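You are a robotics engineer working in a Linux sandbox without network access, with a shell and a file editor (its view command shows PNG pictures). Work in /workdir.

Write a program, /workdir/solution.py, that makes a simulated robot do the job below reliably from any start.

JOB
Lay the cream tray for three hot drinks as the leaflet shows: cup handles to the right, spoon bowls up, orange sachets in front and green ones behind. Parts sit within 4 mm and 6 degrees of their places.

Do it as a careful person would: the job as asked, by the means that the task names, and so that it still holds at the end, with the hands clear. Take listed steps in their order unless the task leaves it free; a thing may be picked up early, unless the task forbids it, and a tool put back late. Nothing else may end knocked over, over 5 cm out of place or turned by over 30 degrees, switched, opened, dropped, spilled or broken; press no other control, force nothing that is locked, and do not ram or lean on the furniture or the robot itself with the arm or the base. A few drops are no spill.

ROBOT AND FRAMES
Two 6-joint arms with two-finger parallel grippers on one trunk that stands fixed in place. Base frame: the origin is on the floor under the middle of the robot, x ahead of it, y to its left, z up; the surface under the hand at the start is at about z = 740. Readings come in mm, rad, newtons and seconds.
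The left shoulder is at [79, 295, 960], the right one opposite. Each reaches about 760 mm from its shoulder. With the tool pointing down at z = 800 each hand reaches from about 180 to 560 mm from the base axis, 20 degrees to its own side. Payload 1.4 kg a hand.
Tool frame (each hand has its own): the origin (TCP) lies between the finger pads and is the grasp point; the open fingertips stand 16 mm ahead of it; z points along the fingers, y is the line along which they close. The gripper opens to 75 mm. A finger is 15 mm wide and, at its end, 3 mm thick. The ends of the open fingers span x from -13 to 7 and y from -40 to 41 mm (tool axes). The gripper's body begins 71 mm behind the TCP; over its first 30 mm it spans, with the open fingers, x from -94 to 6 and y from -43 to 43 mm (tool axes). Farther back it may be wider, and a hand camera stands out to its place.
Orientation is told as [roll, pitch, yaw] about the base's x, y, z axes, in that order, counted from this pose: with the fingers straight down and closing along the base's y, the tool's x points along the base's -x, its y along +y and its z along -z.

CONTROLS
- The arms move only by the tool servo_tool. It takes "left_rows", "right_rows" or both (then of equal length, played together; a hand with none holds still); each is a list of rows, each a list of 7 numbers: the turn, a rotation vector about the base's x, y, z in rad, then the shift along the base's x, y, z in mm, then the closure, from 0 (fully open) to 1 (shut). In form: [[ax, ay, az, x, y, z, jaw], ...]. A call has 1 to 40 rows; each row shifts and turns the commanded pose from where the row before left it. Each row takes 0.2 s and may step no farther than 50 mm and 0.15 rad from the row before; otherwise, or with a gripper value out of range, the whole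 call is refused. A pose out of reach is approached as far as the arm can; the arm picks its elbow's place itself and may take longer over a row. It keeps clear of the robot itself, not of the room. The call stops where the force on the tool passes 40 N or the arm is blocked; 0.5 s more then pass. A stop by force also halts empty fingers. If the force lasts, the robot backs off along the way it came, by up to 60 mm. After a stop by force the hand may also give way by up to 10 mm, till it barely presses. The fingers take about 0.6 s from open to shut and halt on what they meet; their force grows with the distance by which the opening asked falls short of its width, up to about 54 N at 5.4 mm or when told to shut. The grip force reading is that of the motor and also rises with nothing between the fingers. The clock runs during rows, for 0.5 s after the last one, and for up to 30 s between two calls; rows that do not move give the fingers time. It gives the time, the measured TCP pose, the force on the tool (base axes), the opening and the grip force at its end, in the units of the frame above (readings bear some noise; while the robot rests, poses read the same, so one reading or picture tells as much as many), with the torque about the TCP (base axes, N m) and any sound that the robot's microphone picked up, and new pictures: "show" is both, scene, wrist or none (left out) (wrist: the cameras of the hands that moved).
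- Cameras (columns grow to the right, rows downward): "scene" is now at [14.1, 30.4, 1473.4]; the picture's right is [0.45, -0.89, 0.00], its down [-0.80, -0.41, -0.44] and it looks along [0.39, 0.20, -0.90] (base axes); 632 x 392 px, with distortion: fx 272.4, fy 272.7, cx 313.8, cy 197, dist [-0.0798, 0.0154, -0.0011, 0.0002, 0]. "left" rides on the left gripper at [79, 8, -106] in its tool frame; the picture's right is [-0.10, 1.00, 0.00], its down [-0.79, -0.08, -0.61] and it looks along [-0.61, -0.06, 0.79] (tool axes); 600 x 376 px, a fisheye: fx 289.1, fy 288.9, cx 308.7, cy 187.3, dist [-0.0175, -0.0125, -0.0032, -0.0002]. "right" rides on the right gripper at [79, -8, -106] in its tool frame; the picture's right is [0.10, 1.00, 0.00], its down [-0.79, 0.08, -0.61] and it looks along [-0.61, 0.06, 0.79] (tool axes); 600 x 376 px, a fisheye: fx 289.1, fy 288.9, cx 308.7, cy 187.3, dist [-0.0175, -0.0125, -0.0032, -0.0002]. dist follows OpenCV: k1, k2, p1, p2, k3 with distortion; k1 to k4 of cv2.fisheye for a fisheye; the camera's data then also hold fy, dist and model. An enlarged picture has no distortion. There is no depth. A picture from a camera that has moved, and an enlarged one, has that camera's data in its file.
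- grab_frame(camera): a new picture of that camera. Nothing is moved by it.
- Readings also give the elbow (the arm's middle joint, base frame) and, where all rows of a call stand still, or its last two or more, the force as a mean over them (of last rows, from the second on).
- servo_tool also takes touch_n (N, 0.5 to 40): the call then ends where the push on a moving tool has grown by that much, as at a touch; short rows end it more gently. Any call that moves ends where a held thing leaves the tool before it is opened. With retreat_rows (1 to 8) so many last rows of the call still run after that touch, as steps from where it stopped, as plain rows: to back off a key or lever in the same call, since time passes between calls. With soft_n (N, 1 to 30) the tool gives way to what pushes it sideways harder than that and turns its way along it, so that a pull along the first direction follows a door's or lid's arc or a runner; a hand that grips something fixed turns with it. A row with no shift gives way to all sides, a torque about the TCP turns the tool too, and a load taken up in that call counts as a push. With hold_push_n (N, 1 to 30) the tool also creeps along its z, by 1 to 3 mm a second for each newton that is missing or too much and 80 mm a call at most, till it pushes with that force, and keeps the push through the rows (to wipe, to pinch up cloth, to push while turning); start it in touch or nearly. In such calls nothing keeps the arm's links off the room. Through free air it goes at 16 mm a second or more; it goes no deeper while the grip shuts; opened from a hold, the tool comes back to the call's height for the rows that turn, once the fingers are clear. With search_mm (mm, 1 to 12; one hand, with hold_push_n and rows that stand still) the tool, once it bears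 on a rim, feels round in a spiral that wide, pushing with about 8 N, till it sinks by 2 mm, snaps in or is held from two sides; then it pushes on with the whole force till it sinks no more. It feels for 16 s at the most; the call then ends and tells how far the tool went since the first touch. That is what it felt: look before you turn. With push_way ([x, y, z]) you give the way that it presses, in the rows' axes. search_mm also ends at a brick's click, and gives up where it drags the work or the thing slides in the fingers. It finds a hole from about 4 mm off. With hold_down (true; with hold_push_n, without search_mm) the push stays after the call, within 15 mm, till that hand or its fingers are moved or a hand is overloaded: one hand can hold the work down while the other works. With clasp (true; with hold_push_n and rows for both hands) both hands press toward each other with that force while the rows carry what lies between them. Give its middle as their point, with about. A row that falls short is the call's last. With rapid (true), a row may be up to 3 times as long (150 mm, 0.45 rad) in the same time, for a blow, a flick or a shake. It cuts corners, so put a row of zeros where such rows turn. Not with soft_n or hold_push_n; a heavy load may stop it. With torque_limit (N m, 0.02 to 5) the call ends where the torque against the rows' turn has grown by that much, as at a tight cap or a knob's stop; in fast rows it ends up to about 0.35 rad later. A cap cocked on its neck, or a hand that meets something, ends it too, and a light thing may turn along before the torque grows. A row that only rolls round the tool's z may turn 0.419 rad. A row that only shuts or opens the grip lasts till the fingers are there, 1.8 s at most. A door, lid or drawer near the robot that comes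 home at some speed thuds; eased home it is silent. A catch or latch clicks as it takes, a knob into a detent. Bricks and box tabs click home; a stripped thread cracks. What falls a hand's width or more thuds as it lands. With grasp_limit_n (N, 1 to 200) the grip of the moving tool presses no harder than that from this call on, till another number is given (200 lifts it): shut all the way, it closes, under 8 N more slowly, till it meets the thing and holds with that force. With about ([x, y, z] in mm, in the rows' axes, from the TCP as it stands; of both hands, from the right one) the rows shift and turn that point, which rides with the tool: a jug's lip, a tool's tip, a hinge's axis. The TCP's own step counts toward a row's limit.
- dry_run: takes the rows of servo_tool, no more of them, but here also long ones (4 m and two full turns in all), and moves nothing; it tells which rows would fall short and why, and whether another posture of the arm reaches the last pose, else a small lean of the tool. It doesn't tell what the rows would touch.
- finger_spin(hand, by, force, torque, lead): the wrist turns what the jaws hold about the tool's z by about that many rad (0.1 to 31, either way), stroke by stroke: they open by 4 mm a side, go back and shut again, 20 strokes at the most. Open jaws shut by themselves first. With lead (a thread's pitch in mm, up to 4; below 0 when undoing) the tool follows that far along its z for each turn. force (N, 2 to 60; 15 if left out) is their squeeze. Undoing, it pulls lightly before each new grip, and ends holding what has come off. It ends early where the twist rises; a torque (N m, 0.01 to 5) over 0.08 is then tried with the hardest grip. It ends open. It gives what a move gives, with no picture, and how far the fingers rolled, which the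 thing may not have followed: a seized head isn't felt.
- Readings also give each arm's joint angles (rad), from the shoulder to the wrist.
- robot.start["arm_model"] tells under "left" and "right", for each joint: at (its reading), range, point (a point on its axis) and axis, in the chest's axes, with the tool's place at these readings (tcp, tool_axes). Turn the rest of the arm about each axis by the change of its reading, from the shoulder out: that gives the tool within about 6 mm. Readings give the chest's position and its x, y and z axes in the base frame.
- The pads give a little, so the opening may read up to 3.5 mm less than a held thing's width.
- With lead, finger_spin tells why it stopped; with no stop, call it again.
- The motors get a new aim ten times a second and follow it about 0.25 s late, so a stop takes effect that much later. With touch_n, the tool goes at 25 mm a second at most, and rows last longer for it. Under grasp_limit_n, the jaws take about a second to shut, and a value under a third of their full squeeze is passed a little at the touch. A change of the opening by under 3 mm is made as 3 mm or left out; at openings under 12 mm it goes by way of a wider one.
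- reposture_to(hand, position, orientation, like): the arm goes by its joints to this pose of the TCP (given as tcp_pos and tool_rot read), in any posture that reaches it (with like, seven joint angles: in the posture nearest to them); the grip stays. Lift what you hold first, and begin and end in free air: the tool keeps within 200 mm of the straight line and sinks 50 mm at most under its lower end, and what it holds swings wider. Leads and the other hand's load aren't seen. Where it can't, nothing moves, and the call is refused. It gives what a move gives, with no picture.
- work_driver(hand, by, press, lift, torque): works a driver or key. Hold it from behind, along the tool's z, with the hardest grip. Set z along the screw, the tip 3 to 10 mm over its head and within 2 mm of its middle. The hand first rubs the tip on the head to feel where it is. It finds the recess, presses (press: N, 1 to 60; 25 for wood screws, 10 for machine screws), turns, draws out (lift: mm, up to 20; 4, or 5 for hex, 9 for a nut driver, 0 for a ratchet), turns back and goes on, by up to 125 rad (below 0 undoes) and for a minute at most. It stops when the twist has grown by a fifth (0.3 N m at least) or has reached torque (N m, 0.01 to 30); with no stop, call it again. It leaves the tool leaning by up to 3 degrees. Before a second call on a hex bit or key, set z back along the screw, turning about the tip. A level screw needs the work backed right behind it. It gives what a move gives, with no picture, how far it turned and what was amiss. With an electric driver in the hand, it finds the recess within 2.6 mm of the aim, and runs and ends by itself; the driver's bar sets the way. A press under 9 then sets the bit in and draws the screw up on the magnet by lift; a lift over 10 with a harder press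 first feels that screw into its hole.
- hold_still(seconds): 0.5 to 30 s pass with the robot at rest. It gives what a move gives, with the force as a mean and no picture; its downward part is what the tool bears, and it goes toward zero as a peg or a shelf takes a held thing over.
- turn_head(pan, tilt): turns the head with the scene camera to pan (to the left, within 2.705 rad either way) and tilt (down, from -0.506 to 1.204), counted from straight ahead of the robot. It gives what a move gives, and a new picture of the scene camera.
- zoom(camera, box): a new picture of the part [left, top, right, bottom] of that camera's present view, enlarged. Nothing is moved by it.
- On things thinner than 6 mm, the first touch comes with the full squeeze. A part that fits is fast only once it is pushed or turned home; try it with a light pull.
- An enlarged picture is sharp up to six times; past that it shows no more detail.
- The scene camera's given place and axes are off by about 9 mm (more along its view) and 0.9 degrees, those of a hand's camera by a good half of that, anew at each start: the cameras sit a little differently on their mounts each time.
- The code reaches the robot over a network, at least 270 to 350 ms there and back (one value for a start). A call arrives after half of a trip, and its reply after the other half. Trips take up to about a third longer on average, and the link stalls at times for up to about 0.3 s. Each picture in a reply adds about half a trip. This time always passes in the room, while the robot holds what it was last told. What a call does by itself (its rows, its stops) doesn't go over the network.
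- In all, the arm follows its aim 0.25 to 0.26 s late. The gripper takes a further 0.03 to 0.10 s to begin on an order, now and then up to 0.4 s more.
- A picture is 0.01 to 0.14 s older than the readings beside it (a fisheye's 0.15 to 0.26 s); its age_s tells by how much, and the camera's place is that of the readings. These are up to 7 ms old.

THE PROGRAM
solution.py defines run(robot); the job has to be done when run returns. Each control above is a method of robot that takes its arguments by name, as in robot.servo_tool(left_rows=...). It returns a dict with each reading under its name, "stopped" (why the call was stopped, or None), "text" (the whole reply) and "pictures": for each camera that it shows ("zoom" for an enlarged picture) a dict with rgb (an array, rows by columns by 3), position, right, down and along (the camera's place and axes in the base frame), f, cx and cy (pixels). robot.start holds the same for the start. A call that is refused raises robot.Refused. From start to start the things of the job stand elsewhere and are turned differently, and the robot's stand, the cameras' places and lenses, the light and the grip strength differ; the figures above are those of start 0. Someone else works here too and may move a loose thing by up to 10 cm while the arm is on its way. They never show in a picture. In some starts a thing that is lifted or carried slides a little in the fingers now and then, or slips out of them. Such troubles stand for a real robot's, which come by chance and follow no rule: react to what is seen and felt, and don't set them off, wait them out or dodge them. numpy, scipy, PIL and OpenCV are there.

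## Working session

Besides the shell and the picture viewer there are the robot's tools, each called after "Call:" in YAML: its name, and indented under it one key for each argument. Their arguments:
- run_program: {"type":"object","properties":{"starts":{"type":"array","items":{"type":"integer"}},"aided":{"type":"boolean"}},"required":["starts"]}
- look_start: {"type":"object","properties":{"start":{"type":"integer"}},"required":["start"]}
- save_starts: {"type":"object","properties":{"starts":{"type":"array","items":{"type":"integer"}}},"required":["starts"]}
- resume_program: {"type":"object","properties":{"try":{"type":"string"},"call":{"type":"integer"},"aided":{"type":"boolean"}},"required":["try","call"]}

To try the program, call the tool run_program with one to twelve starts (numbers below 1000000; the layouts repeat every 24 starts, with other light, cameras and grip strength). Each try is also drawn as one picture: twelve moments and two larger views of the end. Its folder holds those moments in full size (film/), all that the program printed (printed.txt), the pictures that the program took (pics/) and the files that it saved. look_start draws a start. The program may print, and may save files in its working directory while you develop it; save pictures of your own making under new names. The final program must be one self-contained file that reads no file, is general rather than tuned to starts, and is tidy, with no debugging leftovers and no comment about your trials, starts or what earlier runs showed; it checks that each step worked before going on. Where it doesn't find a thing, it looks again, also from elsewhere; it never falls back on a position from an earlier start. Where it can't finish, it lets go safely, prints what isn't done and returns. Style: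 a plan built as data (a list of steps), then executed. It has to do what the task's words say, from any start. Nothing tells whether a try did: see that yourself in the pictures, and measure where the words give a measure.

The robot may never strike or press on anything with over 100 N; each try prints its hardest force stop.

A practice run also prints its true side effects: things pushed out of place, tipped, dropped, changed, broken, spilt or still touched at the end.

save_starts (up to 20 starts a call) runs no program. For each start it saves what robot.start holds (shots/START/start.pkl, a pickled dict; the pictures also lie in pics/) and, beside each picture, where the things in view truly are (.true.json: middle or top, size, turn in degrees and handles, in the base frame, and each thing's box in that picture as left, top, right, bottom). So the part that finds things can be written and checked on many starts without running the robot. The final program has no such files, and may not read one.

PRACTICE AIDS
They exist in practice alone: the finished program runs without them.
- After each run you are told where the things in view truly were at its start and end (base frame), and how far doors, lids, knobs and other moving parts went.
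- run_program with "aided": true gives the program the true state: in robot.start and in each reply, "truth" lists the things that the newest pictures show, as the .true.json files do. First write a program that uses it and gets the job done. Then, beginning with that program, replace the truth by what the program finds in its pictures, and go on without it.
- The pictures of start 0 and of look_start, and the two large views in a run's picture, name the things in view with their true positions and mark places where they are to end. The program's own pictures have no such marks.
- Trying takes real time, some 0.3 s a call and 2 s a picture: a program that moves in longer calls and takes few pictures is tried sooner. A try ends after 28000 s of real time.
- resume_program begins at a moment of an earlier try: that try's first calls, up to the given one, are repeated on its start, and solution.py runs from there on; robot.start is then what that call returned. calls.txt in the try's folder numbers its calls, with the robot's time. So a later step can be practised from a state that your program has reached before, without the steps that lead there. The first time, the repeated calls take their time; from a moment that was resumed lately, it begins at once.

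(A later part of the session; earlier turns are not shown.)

```bash
cd /workdir; cat src/g_skills.py; cat dev/tail.py; cat dev/r_a.py; cat dev/ed.py
```

```text
# ------------------------------------------------------------------ taking and leaving things

VIEWPOINTS = (((0, 0), 0, 0), ((0, 0), 10, -60), ((0, -40), 0, 60), ((0, 60), 25, 30), ((20, -60), 25, -20), ((0, 0), 35, 60))
CLOSE_VIEWPOINTS = ((12, 90, 15), (12, -90, 15), (22, 60, 10), (22, -60, 10), (12, 90, 0), (12, -90, 0), (5, 0, 0), (35, 0, 10))
LOOKOUTS = list(product((300, 520), (-380, -130, 160, 420, 680)))


class Hands:
    """The skills. Each checks its own outcome and raises Trouble if that is not as planned."""

    def __init__(self, world):
        self.world, self.planner = world, Planner(world)

    def travel(self, arm, q, margin=ROOMY):
        arm.swing(self.planner.way(arm, q, margin))

    def park(self, arm):
        """Take an empty hand out of the head camera's way."""
        if not arm.parked and not arm.held:
            self.travel(arm, PARKED[arm.name])

    def view_from_above(self, arm, point, lean, roll, distance=300, steeper=0, margin=ROOMY):
        """Take the hand to where its camera sees the point, and return the picture; None if there is no such place."""
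        heading = np.arctan2(point[1] - 300 * arm.side, point[0] - 60) / DEG
        tool = turn(Z, heading) @ turn(Y, -lean) @ pinch(roll, -steeper)
        camera = tool @ arm.mount
        sight = camera[:3, :3] @ [0, -np.sin(15 * DEG), np.cos(15 * DEG)]
        tools = np.array([pose(point - distance * (share * sight - up * Z) - camera[:3, 3]) @ tool
                          for share in (1, 1.13, 1.26) for up in (0, 0.13)])
        clear = self.planner.gauge(arm, 0.15 * distance)(tools) >= ROOMY
        tools = tools[np.isfinite(strain(arm.angles(tools))) & clear]
        if len(tools):
            self.travel(arm, arm.angles(tools[0]), margin)
            return self.world.hand_view(arm)
        return None

    def calibrate(self, arm):
        """Look at the tray from several postures, to learn where the hand truly is."""
        looks = 0
        for (x, y), lean, roll in VIEWPOINTS:
            point = apply(self.world.tray.pose, (x, y + 45 * (arm.side - 1), 0))
            view = self.view_from_above(arm, point, lean, roll, margin=ROOMY + 25 * (looks < 2))
            if view and self.world.look_at_fingers(view) and not self.world.look(arm, view=view):
                self.world.balance(view)
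                looks += 1
        self.park(arm)
        if looks < 2:
            raise Trouble(f"the {arm.name} hand does not see the tray")

    def look_about(self, thing):
        """Look for a lost thing with the hands' cameras, nearest to where it was first."""
        for roll, spot in product((0, -60, 60), sorted(LOOKOUTS, key=lambda spot: norm(spot - thing.last[:2, 3]))):
            arm = self.world.arms[int(spot[1] < 0)]
            if thing.lost and not arm.held:
                self.park(self.world.other(arm))
                view = self.view_from_above(arm, np.array([*spot, MAT]), 5, roll, margin=ROOMY + 25)
                if view:
                    self.world.search(thing, [view], np.add(spot, [[-150, -190], [150, 190]]))
        for arm in self.world.arms:
            self.park(arm)

    def inspect(self, thing):
        """Measure a thing, and what stands in it, with two more pictures from close above."""
        arm, views = self.world.arms[int(thing.middle[1] < 0)], []
        point, steeper = (thing.middle, -25) if thing.fallen else (thing.middle + 45 * Z, 0)
        for lean, roll, steep in CLOSE_VIEWPOINTS:
            with suppress(NoWay):
                view = len(views) < 2 and self.view_from_above(arm, point, lean, roll, 185, steep + steeper)
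                if view and not self.world.look(arm, view=view):
                    views.append(self.world.zoom(point, 80 + 30 * thing.fallen, view))
        self.park(arm)
        self.world.measure(thing, views)

    def watch(self, arm, things=(), near=None, both=False, strict=True):
        """Look with the hand's camera, or with the head's too; what stands near a point helps to place the hand."""
        world = self.world
        near = things[0].middle if near is None else near
        others = [t for t in world.things if t not in (*things, arm.held, world.tray) and t.shape is not LEAFLET]
        helpers = sorted((t for t in others if norm(t.middle - near) < 170), key=lambda t: norm(t.middle - near))[:5]
        missed = world.look(arm, things, helpers, [world.zoom(near, 165)] if both else [])
        if missed and strict:
            raise Trouble(f"the {missed[0].name} is not where it should be")

    def approach(self, arm, thing, grasp, style, both=False, rotation=None):
        """Bring the open fingers round the thing, looking on the way. They are turned as it is, unless told how."""
        shape, arm.clasp = thing.shape, thing.shape.clasp(grasp)

        def target(distance):
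            tool = lifted(thing.pose @ grasp, thing.pose[:3, 3], 0, style)
            return backed_off(arm.clasp.way_in, tool if rotation is None else pose(tool[:3, 3], rotation), distance, style)
        things = [thing, *([thing.support] if thing.support not in (None, self.world.tray) else [])]
        arm.open_to(arm.clasp.gap)
        self.travel(arm, arm.angles(target(shape.depth + HOVER)))
        self.watch(arm, things, both=True)
        arm.step(target(shape.depth + 14))
        self.watch(arm, things, both=both)
        note("  approach", arm.miss(target(shape.depth + 14)))
        arm.creep(target, shape.depth + 14, shape.depth + 3, 6)
        arm.settle(target(shape.depth + 3), within=1.5)
        arm.creep(target, shape.depth + 3, 0, 7)
        self.watch(arm, things)
        arm.settle(target(0), within=0.9)
        note("  at", arm.miss(target(0)), arm.force)

    def take(self, arm, thing, grasp):
        """Shut the fingers; they turn and centre the thing between them."""
        arm.squeeze(thing.shape.squeeze)
        note("  width", arm.width)
        if not max(arm.clasp.width - 4.5, 0.4) < arm.width < arm.clasp.width + 4:
            raise Trouble(f"the {arm.name} hand did not get the {thing.name}")
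        if thing.shape.flat and thing.shape.across(grasp):      # held by its edges, it keeps its twist
            grasp = turn(Z, yaw_of(inverse(thing.pose) @ arm.tool @ inverse(grasp))) @ grasp
        slip = difference(inverse(arm.tool) @ thing.pose @ grasp, np.eye(4)) * SLIDING
        thing.put(thing.pose, thing.shape.play)
        arm.held, arm.held_width = thing, arm.width
        arm.grip = arm.first_grip = nudged(np.eye(4), slip) @ inverse(grasp)
        arm.update()

    def pick(self, arm, thing, grasp):
        costs = self.planner.taking(arm, thing, grasp[None])[..., 0]
        i, k = np.unravel_index(costs.argmin(), costs.shape)
        shape, lift = thing.shape, thing.lift
        style, twist = shape.styles[i], turn(Z, shape.twists[k])
        self.approach(arm, thing, twist @ grasp, style, rotation=(thing.pose @ grasp)[:3, :3] if thing.fallen else None)
        if thing.fallen and shape.flat:     # the fingertips go right down to what it lies on
            arm.follow([shift(z=-7) @ arm.command], 3)
            note("  pressed", arm.miss(thing.pose @ grasp), arm.force)
        thing.pose = lifted(thing.pose @ twist, thing.pose[:3, 3], 0, style)
        self.take(arm, thing, grasp)
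        foot = thing.pose[:3, 3]
        start, clear = leaned(arm.tool, foot, -style.lean()), min(lift, 55 if shape.slim else 40)
        for low, high, stride in ((0, clear, 10), (clear, lift, 26))[:1 + (clear < lift)]:
            arm.creep(lambda height: lifted(start, foot, height, style), low, high, stride, arm.grip[:3, 3])
        self.watch(arm, near=thing.middle)

    def hand_over(self, giver, place):
        """Pass the held thing to the other hand, which is returned."""
        thing, taker = giver.held, self.world.other(giver)
        onward = self.planner.leaving(taker, thing, place, thing.shape.grasps).min((0, 1))
        cost, chosen, meeting = self.planner.meeting(giver, inverse(giver.grip), taker, thing, onward)
        note("  meeting", cost)
        if not np.isfinite(cost):
            raise Trouble(f"the hands cannot pass the {thing.name}")
        grasp = thing.shape.grasps[chosen]
        self.travel(giver, giver.angles(meeting @ inverse(giver.grip)))
        self.watch(giver, near=thing.middle, both=True)
        thing.put(thing.pose, (2, 2, 2, 1, 1, 1))
        giver.held = None
        try:
            self.approach(taker, thing, grasp, thing.shape.styles[0], both=True)
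            self.take(taker, thing, grasp)
        finally:
            giver.held = thing
        self.release(giver)
        self.watch(taker, near=thing.middle, both=True)
        with suppress(NoWay):       # if the taker is in the way, the giver waits where it is
            self.park(giver)
        return taker

    def put(self, arm, place, anyhow=False):
        """Set the held thing down at the place; `anyhow`, also if it cannot be seen or does not go in."""
        thing, shape, foot = arm.held, arm.held.shape, arm.grip[:3, 3]
        costs = self.planner.leaving(arm, thing, place, inverse(arm.grip)[None])[..., 0]
        note("  put cost", costs.min(), costs.min(1))
        if not np.isfinite(costs.min()):
            raise Trouble(f"the {thing.name} cannot be put down with this grip")
        i, chosen = np.unravel_index(costs.argmin(), costs.shape)
        style, high, low, edge = shape.styles[i], place.rim + 16, place.rim + 7, place.rim + 2.5

        def target(height):
            seat = shift(shape.slant * style.lean()) @ place.poses()[chosen]
            return lifted(seat @ inverse(arm.grip), seat[:3, 3], height, style)

        def miss(height):
            return arm.miss(target(height), arm.grip[:3, 3])

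        def watch(height, things=(), both=True):
            self.watch(arm, things, thing.middle, both, not anyhow)
            note("  lower", height, miss(height), arm.force, place)

        def line_up():
            arm.step(target(high + 4))
            arm.step(target(high))
            arm.creep(target, high, low, 5, foot)
            watch(low)
            if norm(miss(low)[3:]) > 2.0:
                arm.step(target(low))
            arm.creep(target, low, edge, 3, foot)
            arm.settle(target(edge), foot)
            note("  at rim", miss(edge))

        def descend():
            marks = np.linspace(edge, 3, int(place.rim / 6) + 2)
            for upper, lower in zip(marks, marks[1:]):
                arm.creep(target, upper, lower, 6, foot, (0.4, 0.4, 0.3))
                if miss(lower)[2] < (-4 if arm.force[2] > 5 else -12):
                    return
            if shape.flat:
                arm.settle(target(3), foot)
            if not shape.slim:      # pressing on a slim thing would swing its foot aside
                arm.creep(target, 3, -2, 6, foot, (0.4, 0.4, 0))
        self.travel(arm, arm.angles(target(place.lift)))
        watch(place.lift, [place.support] * (place.support is not self.world.tray))
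        for last in (False, False, True):
            line_up()
            descend()
            watch(0, both=False)
            down = -miss(0)[2] < max(2.2, place.rim / 3)
            true = shape.slim or norm(miss(0)[:2]) < 2.2 and (shape.flat or place.error(thing)[1] < 3.2)
            if down and (true or last) or anyhow and last:
                break
            arm.creep(target, -miss(0)[2], high, 12, foot)
        else:
            raise Trouble(f"the {thing.name} does not go down into its place")
        self.leave(arm, place, style)

    def adjust(self, arm, thing, grasp, place, style):
        """Set a thing right where it stands: the shutting fingers straighten a flat one, and the hand turns any other."""
        if thing.shape.flat:
            self.approach(arm, thing, grasp, style, rotation=(place.nearest(thing.pose) @ grasp)[:3, :3])
            thing.pose = place.nearest(thing.pose)
            arm.step(thing.pose @ grasp)
            arm.settle(thing.pose @ grasp, within=0.5)
            note("  pinch", arm.miss(thing.pose @ grasp))
            self.take(arm, thing, grasp)
        else:
            self.approach(arm, thing, grasp, style)
            self.take(arm, thing, inverse(thing.pose) @ arm.tool)
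            for last in (False, False, False, True):
                self.watch(arm, near=thing.middle)
                target = place.nearest(thing.pose) @ inverse(arm.grip)
                miss = arm.miss(target, arm.grip[:3, 3])
                note("  turn", miss, arm.force, place)
                if last or norm(miss[:2]) < 0.8 and norm(miss[3:]) < 1.3:
                    break
                if norm(miss[3:]) > 1.0:
                    arm.step(target)
                arm.settle(target, arm.grip[:3, 3])
        self.leave(arm, place, style)

    def leave(self, arm, place, style):
        """Let go of the held thing at the place, and see how it stands."""
        thing = arm.held
        self.release(arm, style)
        place.receive(thing)
        self.watch(arm, [thing], both=True)
        place.seat(thing)
        note("placed", place, thing)

    def let_down(self, arm):
        """The last resort: lower the held thing until it bears on something, and let it go."""
        thing = arm.held
        height = apply(thing.pose, thing.shape.skin)[:, 2].min() - TABLE
        with suppress(Trouble):
            arm.follow([shift(z=-height) @ arm.command], 5, touch_n=12)
        if arm.held:
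            self.release(arm)

    def release(self, arm, style=None):
        """Open the fingers and back them off: straight, if the arm reaches."""
        shape, start = arm.held.shape, raised(arm.tool, arm.held.shape.rise)
        arm.held = None
        arm.open_to(arm.clasp.gap, shape.rise)
        straight = [distance for distance in shape.depth + np.arange(4, HOVER + 1, 4)
                    if strain(arm.angles(backed_off(arm.clasp.way_out, start, distance, shape.styles[0]))) < 5]
        style = shape.styles[0] if straight or not style else style
        arm.creep(lambda distance: backed_off(arm.clasp.way_out, start, distance, style), 0,
                  max(straight, default=shape.depth + HOVER), 9)
        note("  released", max(straight, default=0) - shape.depth)

    def withdraw(self, arm, shape):
        """Get the hand, with what it holds, out of a tight spot."""
        arm.play_rows([])
        if arm.parked:
            return
        if not arm.held and arm.closure == 1:
            arm.open_to(arm.clasp.gap)
        start, distances, options = arm.tool, np.arange(0, 111, 5.0), []

        def target(distance, style):
            if arm.held:
                return lifted(start, apply(start, arm.grip[:3, 3]), distance, style)
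            return backed_off(arm.clasp.way_out if arm.clasp else -Z, start, distance, style)
        for i, style in enumerate(shape.styles[:2]):
            tools = np.array([target(distance, style) for distance in distances])
            gaps = self.planner.gauge(arm)(tools)
            usable = np.isfinite(strain(arm.angles(tools))) & (gaps > min(gaps[0], 0) - 6 - 20 * bool(arm.held))
            merits = np.minimum(gaps, 15) - np.abs(distances - 50) / 20 - i
            options += [(merits[k], distances[k], i) for k in range(len(distances)) if usable[1:k + 1].all()]
        _, distance, i = max(options)
        arm.creep(lambda d: target(d, shape.styles[i]), 0, distance, 10, gain=(0.3, 0.3, 0))


import pickle, time, traceback, sys
np.set_printoptions(precision=1, suppress=True, linewidth=200, floatmode="fixed")
REC, DEV = [], dict(log=sys.stdout, truth={}, calls=0, clock=0, doubts=[], out=[], job=None, forces=[])
def say(*w): print(*[round(x, 2) if isinstance(x, float) else x for x in w], file=DEV["log"])
def fmt(v): return " ".join("%.1f" % x for x in v)
def short(t): return t.name[0] + t.name.split()[-1][:3]
def true_local(thing):
    """true pose of the thing's box centre in the true tray frame: x y z yaw tilt"""
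    T = DEV["truth"].get("list") or []
    tr = [x for x in T if "tray" in x["name"]]
    if not tr or not DEV["job"]: return ""
    F = inverse(upright(*tr[0]["centre"][:2], 749, tr[0]["yaw"] + 90)); mine = apply(inverse(DEV["job"].world.tray.pose), thing.middle)
    c = [x for x in T if thing.name in x["name"]]
    if not c: return ""
    x = min(c, key=lambda x: norm(apply(F, x["centre"]) - mine))
    return "TRUE " + fmt([*apply(F, x["centre"]), x["yaw"] - tr[0]["yaw"], x["tilt"]])
def believed(thing):
    T = inverse(DEV["job"].world.tray.pose) @ thing.pose
    return "mine " + fmt([*apply(T, thing.shape.middle), yaw_of(T), tilt_of(T)])
def note(*words):
    k = words[0]
    if k == "doubt":
        DEV["doubts"].append(words[1:]); return
    if DEV["doubts"]:
        say("doubts", *[f"{n[0]}{n.split()[-1][:3]} {q:.2f}/{s:.0f}" for n, q, s in DEV["doubts"] if q < 0.62]); DEV["doubts"].clear()
    if k == "look":
        _, arm, fit, things, n = words
        say(f"L{len(REC)+1:03d}{'!'*(n-1)} c{DEV['calls']} cam[{fmt(fit.x[:6])}]", *[f"{short(t)} {fit.support(t):.2f}/{fit.seen(t):.0f} [{fmt(d)}]" for t, d in zip(things, fit.x[6:].reshape(-1, 6))],
            *[f"tray {fit.support(t):.2f}/{fit.seen(t):.0f}" for t in fit.tally if t.name == "tray"])
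    elif k == "job": DEV["job"] = words[1]
    elif k == "end": dump(words[1], "end")
    elif k == "measure":
        _, t, fit, att = words; i = 1; say(f"measure L{len(REC)+1:03d}", t.name, f"{fit.support(t):.2f}/{fit.seen(t):.0f} #{[a[1] for a in att].index(fit)} {att[0][0]:.2f}", believed(t), true_local(t))
    elif k == "inspect":
        for t in [words[1], *words[2]]: say(f"inspect L{len(REC):03d}", t.name, *words[3:], believed(t), true_local(t))
    elif k == "collect":
        J = DEV["job"]; n = DEV["n"] = DEV.get("n", 0) + 1; dump(J, f"c{n:02d}")
        pickle.dump(dict(views=[dict({a: b for a, b in v.__dict__.items() if a not in ("arm", "gradients", "rgb")}, rgb=v.rgb.astype(np.uint8), arm=v.arm and v.arm.name) for v in words[2]],
                         truth=DEV["truth"].get("list"), width=J.arms[0].width), open(f"v{n:02d}.pkl", "wb")); say("collect", n)
    elif k == "  turn":
        t = [t for t in DEV["job"].world.things if t.name == "holder"][0]; say(*words[:-1], believed(t), true_local(t))
    elif k == "placed":
        _, place, t = words; e = place.error(t); say("placed", t.name, "%.1f/%.1f" % e, believed(t), true_local(t)); DEV["out"].append("%s %.1f/%.1f" % (short(t), *e))
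    elif k == "  lower":
        s = words[-1].support
        say(*words[:-1], *([believed(s), true_local(s)] if isinstance(s.shape, Holder) else []))
    elif k == "=====":
        if len(REC) and not DEV.get("surveyed"): DEV["surveyed"] = 1; dump(DEV["job"], "survey")
        say(*words, "call", DEV["calls"], "clock", DEV["clock"], "cpu", round(time.process_time()))
    elif k.startswith("TROUBLE"):
        tb = traceback.extract_tb(words[1].__traceback__)
        say(k, repr(words[1]), "call", DEV["calls"], *[f"{f.name}:{f.lineno}" for f in tb]); DEV["out"].append(f"<{words[1]}>")
    elif k not in ("sighting", "purple", "green", "orange") or DEV.get("surveyed"):
        say(*words)
        if k in ("MOVED", "FOUND"): DEV["out"].append(f"<{k} {words[1]} {words[2] if k == 'FOUND' else ''}>")
def record(world, view, extra, loose, poses):
    old = [t.local for t in loose]
    for t, T in sorted(zip(loose, poses), key=lambda e: e[0].level): t.pose = T
    ims = []
    for v in [view, *extra]:
        im = np.ascontiguousarray((255 * (v.rgb[..., ::-1] / 255) ** .75).astype(np.uint8))
        im = cv2.resize(im, None, fx=1.5, fy=1.5, interpolation=cv2.INTER_CUBIC)
        for t in loose:
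            e = world.outline(v, t)
            if len(e) == 0: continue
            uv, n = edge_pixels(v, e.moved(t.pose)); gap, st = find_edges(v, uv, n, e.kind, 1.5)
            for u, g, k in zip(uv, gap, st):
                cv2.circle(im, tuple(np.round(((u + .5) * 1.5 - .5) * 16).astype(int)), 16, (255, 0, 255) if abs(g) < 1 and k > .02 else (0, 255, 255), -1, cv2.LINE_AA, 4)
        ims.append(im)
    for t, T in zip(loose, old): t.local = T
    REC.append(0)
    for k, im in enumerate(ims): cv2.imwrite(f"look{len(REC):03d}{'abcd'[k]}.jpg", im, [cv2.IMWRITE_JPEG_QUALITY, 88])
def dump(job, name):
    W = job.world; np.save("forces.npy", np.array(DEV["forces"]))
    if W.scene is None: return
    pickle.dump(dict(things=[(t.name, type(t.shape).__name__, t.colour, t.pose, t.covariance) for t in W.things], scene=W.scene.pose, whites={(k.name if k else None): v for k, v in W.whites.items()},
                     supports=[W.things.index(t.support) if t.support else None for t in W.things],
                     arms=[(a.errors, a.covariance, a.q) for a in W.arms]), open(name + ".pkl", "wb"))
class Spy:
    def __init__(self, robot): self.robot, self.start, self.Refused = robot, robot.start, robot.Refused
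    def __getattr__(self, name):
        def call(**k):
            DEV["calls"] += 1
            r = getattr(self.robot, name)(**k)
            if r.get("truth") and any("tray" in x["name"] for x in r["truth"]): DEV["truth"]["list"] = r["truth"]
            DEV["clock"] = r.get("clock", DEV["clock"])
            for h in ("left", "right"):
                if name == "servo_tool" and h + "_rows" in k:
                    q = r[h + "_joint angles"]; DEV["forces"].append((DEV["calls"], h == "left", *q, *r[h + "_wrist_force"]))
            extra = [l for l in r.get("text", "").splitlines() if any(w in l.lower() for w in ("sound", "heard", "thud", "click"))]
            if extra: say("  SOUND", DEV["calls"], *extra)
            return r
        return call

real_run = run
def run(robot):
    global make_plan
    DEV["log"] = open("log.txt", "w", buffering=1)
    if "ONLY" in globals():
        full = make_plan(); make_plan = lambda: [s for s in full if any(w in s.name for w in ONLY)]
    try:
        real_run(Spy(robot))
    except Exception:
        traceback.print_exc(file=DEV["log"]); print("CRASH", traceback.format_exc()[-400:])
    print("; ".join(DEV["out"]), "calls", DEV["calls"], "clock", DEV["clock"])
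def sub(p,*pairs):
    p='/workdir/'+p;s=open(p).read()
    for a,b in pairs:
        assert s.count(a)==1,(p,a,s.count(a));s=s.replace(a,b)
    open(p,'w').write(s)
def cut(p,a,b,new):
    p='/workdir/'+p;s=open(p).read();i=s.index(a);j=s.index(b,i) if b else len(s);open(p,'w').write(s[:i]+new+s[j:])
```

```bash
cd /workdir; cat src/a_geom.py src/b_arm.py
```

```text
from collections import Counter
from contextlib import suppress
from dataclasses import dataclass, replace
from functools import cache
from heapq import heappop, heappush
from itertools import product

import cv2
import numpy as np
from scipy.linalg import block_diag
from scipy.ndimage import maximum_filter
from scipy.spatial.distance import cdist
from scipy.spatial.transform import Rotation
from scipy.stats import siegelslopes

# ------------------------------------------------------------------ geometry
# Poses are 4 x 4 matrices, lengths are in mm.

X, Y, Z = np.eye(3)
DEG = np.pi / 180


def unit(v):
    v = np.asarray(v, float)
    return v / np.maximum(np.linalg.norm(v, axis=-1, keepdims=True), 1e-9)


def pose(position=(0, 0, 0), rotation=None):
    T = np.zeros(np.shape(position)[:-1] + (4, 4)) + np.eye(4)
    T[..., :3, 3] = position
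    if rotation is not None:
        T[..., :3, :3] = rotation
    return T


def rotvec_matrix(v):
    return cv2.Rodrigues(np.asarray(v, float))[0]


def rotvec(R):
    return Rotation.from_matrix(R[:3, :3]).as_rotvec()


def shift(x=0.0, y=0.0, z=0.0):
    return pose((x, y, z))


def turn(axis, degrees):
    return pose(rotation=rotvec_matrix(axis * degrees * DEG))


def inverse(T):
    return pose(-T[:3, :3].T @ T[:3, 3], T[:3, :3].T)


def apply(T, points):
    points = np.asarray(points, float)
    return points @ np.swapaxes(T[..., :3, :3], -1, -2) + (T[..., None, :3, 3] if points.ndim > 1 else T[..., :3, 3])


def nudged(T, delta):
    """T shifted by delta[:3] (mm) and turned about its own origin by delta[3:] (degrees), in outer axes."""
    return pose(T[:3, 3] + delta[:3], rotvec_matrix(np.asarray(delta[3:]) * DEG) @ T[:3, :3])


def difference(A, B):
    """The delta for which nudged(B, delta) is A."""
    return np.r_[A[:3, 3] - B[:3, 3], rotvec(A[:3, :3] @ B[:3, :3].T) / DEG]


def yaw_of(T):
    return np.arctan2(T[1, 0] - T[0, 1], T[0, 0] + T[1, 1]) / DEG


def tilt_of(T):
    return np.arccos(np.clip(T[2, 2], -1, 1)) / DEG


def wrap(degrees, period=360.0):
    return (degrees + period / 2) % period - period / 2


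def upright(x, y, z, yaw=0.0):
    return shift(x, y, z) @ turn(Z, yaw)


def norm(v):
    return float(np.linalg.norm(v))

def note(*words):
    pass

def record(*things):
    pass


# ------------------------------------------------------------------ arm kinematics

DOWN = pose(rotation=np.diag([-1.0, 1.0, -1.0]))
# The joints' ranges for commands, and the narrower ones for plans.
# The elbow is kept bent: near its straight pose, friction reads as a large force.
RANGES = np.array([[-2.5, 2.5], [-1.5, 2.04], [0.48, 3.03], [-1.525, 1.525], [0.2, 2.94], [-2.045, 2.045]])
LIMITS = RANGES + np.outer([0.1, 0.05, 0.08, 0.025, 0.1, 0.035], [1, -1])
UPPER_ARM, FOREARM, FOREARM_BEND, WRIST_LINK = 264.0, np.hypot(60, 245), np.arctan2(60, 245), 74.0
WRIST_IN_TOOL = np.array([-44.0, 0.0, -166.3])

LINK_MASSES = ((1, (80, 0, 1090), 1.2), (2, (50, 0, 1350), 1.0), (3, (0, 0, 1520), 0.45), (4, (20, -10, 1543), 0.4),
               (5, (25, -80, 1543), 0.7))
ARM_SPHERES = {0: [(70, 0, 930, 55)],
               1: [(80, 0, z, 48) for z in range(970, 1230, 42)],
               2: [(x, y, z, 36) for x, z in ((80, 1224), (45, 1228), (12, 1240), (20, 1278)) for y in (-26, 26)]
               + [(20, 0, z, 40) for z in range(1315, 1480, 38)],
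               3: [(-5, 0, 1505, 38), (-42, 0, 1543, 42)],
               4: [(20, 0, 1543, 38)]}
FINGER_PROFILE = ((14, -6, 3), (9, -10, 4), (3, -15, 5.2), (-4, -21, 6.2), (-12, -29, 7.6), (-21, -37, 11), (-31, -46, 15),
                  (-42, -62, 20), (-56, -92, 23.5))     # at each z: the x of its back, and its thickness


def hand_spheres(width, side):
    """Spheres (x, y, z, radius) that fill the gripper and its camera, in the tool frame, for one opening or many."""
    fingers = [(x, s * thickness / 2, z, thickness / 2) for z, back, thickness in FINGER_PROFILE for s in (1, -1)
               for x in np.linspace(back + thickness / 2, 6.3 - thickness / 2,
                                    int(np.ceil((6.3 - back) / max(5, thickness))) + (z < -25))]
    body = [(x, y, -76, 15) for x in np.linspace(-82, -7, 5) for y in np.linspace(-29, 29, 4)]
    body += [(-44, 0, z, 31) for z in (-103, -130)] + [(-82, 0, -98, 16)]
    body += [(x, 0, -119, 11) for x in range(-5, 70, 16)] + [(83, 8 * side, -119, 24)]
    sides = np.r_[np.sign(fingers)[:, 1], np.zeros(len(body))]
    return np.array(fingers + body) + np.multiply.outer(width, np.outer(sides / 2, [0, 1, 0, 0]))


def moved_spheres(T, spheres):
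    centres = apply(T, spheres[..., :3])
    return np.concatenate([centres, np.broadcast_to(spheres[..., 3:], centres[..., :1].shape)], -1)


class Chain:
    """Forward and closed-form inverse kinematics of one arm; side is 1 for the left one, -1 for the right."""

    def __init__(self, side):
        self.side = side
        self.points = np.array([[60, 0, 919], [80, 0, 960], [80, 0, 1224], [20, 0, 1469], [20, 0, 1543],
                                [20, 0, 1543]]) + 300.0 * side * Y
        self.axes = np.array([-side * Z, Y, Y, Y, -side * X, Y])
        self.generators = [np.cross(np.eye(3), axis) for axis in self.axes]
        self.rest = pose((64, 133.7 * side, 1543), np.array([X, -side * Z, side * Y]))

    def links(self, q):
        """The motion of each link from its place at zero angles, for angles (..., 6)."""
        T, moves = np.eye(4), []
        for i, (point, K) in enumerate(zip(self.points, self.generators)):
            angle = np.asarray(q)[..., i, None, None]
            R = np.eye(3) + np.sin(angle) * K + (1 - np.cos(angle)) * (K @ K)
            T = T @ pose(point - R @ point, R)
            moves.append(T)
        return moves

    def tool(self, q):
        return self.links(q)[-1] @ self.rest

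    def spheres(self, q):
        """Spheres (x, y, z, radius) that fill the arm up to the wrist."""
        moves = self.links(q)
        return np.concatenate([moved_spheres(moves[link], np.array(balls, float) + [0, 300 * self.side, 0, 0])
                               for link, balls in ARM_SPHERES.items()], -2)

    def weight_torques(self, q):
        moves, torques = self.links(q), np.zeros(np.shape(q))
        for link, centre, mass in LINK_MASSES:
            at = apply(moves[link], np.multiply(centre, [1, self.side, 1]) + 300 * self.side * Y)
            for j in range(1, link + 1):
                lever, axis = (at - apply(moves[j], self.points[j])) / 1000, moves[j][..., :3, :3] @ self.axes[j]
                torques[..., j] += 9.81 * mass * (axis[..., 1] * lever[..., 0] - axis[..., 0] * lever[..., 1])
        return torques

    def joints(self, T):
        """Joint angles for tool poses (..., 4, 4); for one out of reach, those that come nearest."""
        R, s = T[..., :3, :3], self.side
        wrist = T[..., :3, 3] + R @ WRIST_IN_TOOL - [60, 300 * s, 960]
        heading = np.arctan2(wrist[..., 1], wrist[..., 0])
        out = np.stack([np.cos(heading), np.sin(heading), 0 * heading], -1)
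        across = np.cross(Z, out)
        z = R[..., 2]
        z_out = (z * out).sum(-1)
        pitch = np.arctan2(z_out, z[..., 2]) % (2 * np.pi)
        yaw = np.arctan2(np.hypot(z_out, z[..., 2]), -s * (z * across).sum(-1))
        r = (wrist * out).sum(-1) - 20 - WRIST_LINK * np.sin(pitch)
        h = wrist[..., 2] - WRIST_LINK * np.cos(pitch)
        span = np.hypot(r, h)
        cosine = (span ** 2 - UPPER_ARM ** 2 - FOREARM ** 2) / (2 * UPPER_ARM * FOREARM)
        bend = np.arccos(np.clip(cosine, -1, np.cos(RANGES[2, 0] - FOREARM_BEND)))
        shoulder = np.arctan2(r, h) - np.arctan2(FOREARM * np.sin(bend), UPPER_ARM + FOREARM * np.cos(bend))
        elbow = bend + FOREARM_BEND
        x0 = np.cos(pitch)[..., None] * out - np.sin(pitch)[..., None] * Z
        roll = -s * np.arctan2((R[..., 0] * np.cross(z, x0)).sum(-1), (R[..., 0] * x0).sum(-1))
        return np.stack([-s * heading, shoulder, elbow, pitch - shoulder - elbow, yaw, roll], -1)


# The readings come from the motors. What lies between them and the true hand is estimated from the hand camera:
# joint offsets, place of the arm's base, camera mount, sag under weight, backlash, and a rest that fades with motion.
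OFFSET, BASE, MOUNT, SAG, BACKLASH, REST = (slice(6 * i, 6 * i + 6) for i in range(6))
ERROR_MEAN = np.r_[np.zeros(18), 0, 0.02, 0.09, 0.35, 0.3, 0, -.09, -.05, 0, -.05, -.11, -.12, np.zeros(6)]
REST_SPREAD = np.array([0.7, 0.7, 0.6, 0.12, 0.12, 0.14])
ERROR_SPREAD = np.r_[1.0, 1.2, 1.2, 2.5, 2.0, 2.5, 12, 12, 5, 0.6, 0.7, 0.8, 5, 5, 5, 0.2, 0.15, 0.2,
                     1e-3, 0.05, 0.08, 0.25, 0.4, 0.1, np.full(6, 0.04), REST_SPREAD]
FULL_OPENING = 75.0
PARKED = {"left": np.array([-1.7, .25, 1.55, 1.34, 1.57, 0]), "right": np.array([-1.2, .25, 1.55, 1.34, 1.57, 0])}


class Trouble(Exception):
    """Something did not go as planned."""


class NoWay(Trouble):
    """An arm cannot get to where it should."""


class Arm:
    """One arm: its readings, the estimate of where its hand truly is, and its motions."""

    def __init__(self, robot, name):
        self.robot, self.name = robot, name
        self.side = 1 if name == "left" else -1
        self.chain = Chain(self.side)
        s = self.side
        self.drawn_mount = pose((79.5, 8 * s, -106), Rotation.from_matrix(
            np.array([[-.098 * s, .995, 0], [-.788, -.078 * s, -.611], [-.608, -.06 * s, .792]]).T).as_matrix())
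        self.errors, self.covariance = ERROR_MEAN.copy(), np.diag(ERROR_SPREAD ** 2)
        self.q, self.play = None, np.zeros(6)
        self.held = self.held_width = self.grip = self.first_grip = self.clasp = None
        self.read(robot.start)
        self.command = self.reading.copy()
        self.closure = float(np.clip(1 - self.width / FULL_OPENING, 0, 1))

    def read(self, reply):
        name = self.name
        rotation = Rotation.from_euler("xyz", reply[name + "_tool_rot"]).as_matrix()
        self.reading = pose(reply[name + "_tcp_pos"], rotation) @ DOWN
        self.width = float(reply[name + "_grip_width"])
        self.force = np.array(reply[name + "_wrist_force"], float)
        q = np.delete(np.array(reply[name + "_joint angles"], float), 2)
        if self.q is not None:
            self.play = np.clip(self.play + (q - self.q) / 0.004, -1, 1)
            keep = np.ones(len(self.errors))
            keep[REST] = np.exp(-norm(q - self.q) / 0.6)
            self.errors *= keep
            self.covariance *= np.outer(keep, keep)
            self.covariance[REST, REST] += np.diag((1 - keep[REST] ** 2) * REST_SPREAD ** 2)
        self.q = q
        self.update()

    def update(self):
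        self.tool = self.true_pose(self.errors, self.chain.weight_torques(self.q))
        if self.held:
            self.held.pose = self.tool @ self.grip

    def base(self, errors):
        foot = shift(60, 300 * self.side, 960)
        return nudged(foot, errors[BASE]) @ inverse(foot)

    def bending(self, errors, torques):
        return DEG * (errors[OFFSET] + errors[SAG] * torques + errors[BACKLASH] * self.play)

    def true_pose(self, errors, torques):
        T = self.base(errors) @ self.chain.tool(self.q + self.bending(errors, torques))
        return nudged(T @ inverse(self.chain.tool(self.q)) @ self.reading, errors[REST])

    def angles(self, T):
        """The angles that the motors read when the tool truly is at these poses."""
        q = self.chain.joints(inverse(self.base(self.errors)) @ T)
        return q - self.bending(self.errors, self.chain.weight_torques(q))

    def tool_at(self, q):
        return self.base(self.errors) @ self.chain.tool(q + self.bending(self.errors, self.chain.weight_torques(q)))

    @property
    def mount(self):
        return nudged(self.drawn_mount, self.errors[MOUNT])

    @property
    def parked(self):
        return norm(self.q - PARKED[self.name]) < 0.2

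    def spheres(self, tool=None):
        """Spheres that fill the arm and the hand as they stand."""
        tool = self.tool if tool is None else tool
        return np.vstack([self.chain.spheres(self.chain.joints(tool)),
                          moved_spheres(tool, hand_spheres(self.width, self.side))])

    def as_read(self, target):
        """The pose that the motors read when the tool truly is at the target."""
        return self.chain.tool(self.angles(nudged(target, -self.errors[REST])))

    def camera_belief(self):
        """The camera's estimated pose, and how it depends on the error parameters."""
        torques = self.chain.weight_torques(self.q)

        def camera(e):
            return self.true_pose(e, torques) @ nudged(self.drawn_mount, e[MOUNT])
        C = camera(self.errors)
        steps = 0.01 * np.eye(len(self.errors))
        return C, np.array([difference(camera(self.errors + d), C) / 0.01 for d in steps]).T

    def learn(self, jacobian, mean, covariance):
        """Take in what a fit found about a quantity that depends on the error parameters as the jacobian tells."""
        before = jacobian @ self.covariance @ jacobian.T
        gain = self.covariance @ jacobian.T @ np.linalg.inv(before)
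        self.errors = self.errors + gain @ mean
        self.covariance = self.covariance - gain @ (before - covariance) @ gain.T
        self.update()

    def check_grip(self):
        """Fingers that have shut farther than the held thing allows have lost it."""
        if self.held and self.closure == 1 and self.width < self.held_width - max(1.7, self.held_width / 6):
            thing, self.held = self.held, None
            thing.lose()
            self.command = self.reading.copy()
            raise Trouble(f"the {thing.name} slipped from the {self.name} hand")

    def play_rows(self, commands, rest=1, **options):
        """Lead the commanded pose through these poses, one row each."""
        commands = list(commands)
        commands += [commands[-1] if commands else self.command] * rest
        for first in range(0, len(commands), 40):
            rows = []
            for T in commands[first:first + 40]:
                d = difference(T, self.command)
                rows.append([float(v) for v in (*d[3:] * DEG, *d[:3], self.closure)])
                self.command = T
            reply = self.robot.servo_tool(**{self.name + "_rows": rows}, **options)
            self.read(reply)
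            self.check_grip()
            short = [v for k, v in reply.items() if k.startswith(self.name + " hand") and isinstance(v, str)]
            if reply["stopped"] or short:
                self.command = self.reading.copy()
                raise Trouble(f"the {self.name} arm stopped: {reply['stopped'] or short[0]}")
        return reply

    def follow(self, poses, pace, rest=1, **options):
        """Lead the commanded pose along these poses at up to pace mm a row, easing in and out."""
        postures = np.clip(self.chain.joints(np.array([self.command, *poses])), *RANGES.T)
        poses = [self.command, *self.chain.tool(postures[1:])]
        gaps = [difference(b, a) for a, b in zip(poses, poses[1:])]
        turns = np.abs(np.diff(postures, axis=0)).max(1)
        lengths = [max(norm(d[:3]), 6 * norm(d[3:]), 200 * a, 1e-6) for d, a in zip(gaps, turns)]
        marks, speeds = np.r_[0, np.cumsum(lengths)], np.zeros(0)
        while speeds.sum() * pace < marks[-1]:
            rising = np.arange(len(speeds) + 1) + 1
            speeds = np.minimum(1, np.minimum(rising, rising[::-1]) / 3)
        commands = []
        for s in np.cumsum(speeds) / speeds.sum() * marks[-1]:
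            i = min(np.searchsorted(marks, s) - 1, len(gaps) - 1)
            commands.append(nudged(poses[i], gaps[i] * (s - marks[i]) / lengths[i]))
        self.play_rows(commands, rest, **options)

    def swing(self, postures):
        """Go through these angles of the motors, all joints together."""
        postures = [self.chain.joints(self.command), *postures]
        postures = np.vstack([np.linspace(a, b, 13)[1:] for a, b in zip(postures, postures[1:])])
        self.follow(self.chain.tool(postures), 24.0 if self.held else 36.0)

    def miss(self, target, point=(0, 0, 0)):
        """What this point of the tool still lacks of its place when the tool is at the target."""
        return difference(target @ shift(*point), self.tool @ shift(*point))

    def step(self, target, pace=10.0):
        """The soft joints trail their command: move and turn it on by what the tool still lacks of the target."""
        self.follow([nudged(self.command, difference(self.as_read(target), self.as_read(self.tool)))], pace)

    def creep(self, target, start, end, stride, point=(0, 0, 0), gain=(0.6, 0.6, 0.6)):
        """Follow target(s) from start to end in short steps, each of which makes up for part of the point's miss.

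        The turn is left alone: the wrist's joints stick and slip when they are told to make small moves.
        """
        marks = np.linspace(start, end, max(int(np.ceil(abs(end - start) / stride)), 1) + 1)
        for a, b in zip(marks, marks[1:]):
            move = difference(target(b), target(a)) + np.r_[gain * self.miss(target(a), point)[:3], 0, 0, 0]
            self.follow([nudged(self.command, move)], max(6.0, stride))

    def settle(self, target, point=(0, 0, 0), within=0.7):
        for _ in range(4):
            if norm(self.miss(target, point)[:3] * [1, 1, 0.5]) > within:
                self.creep(lambda _: target, 0, 0, 1, point)

    def open_to(self, width, rise=0.0):
        self.closure = float(np.clip(1 - width / FULL_OPENING, 0, 1))
        if abs(self.width - width) > 2:
            self.play_rows([self.command, shift(z=rise) @ self.command], 1)

    def squeeze(self, newtons):
        self.closure = 1.0
        self.play_rows([], 5, grasp_limit_n=newtons)
```

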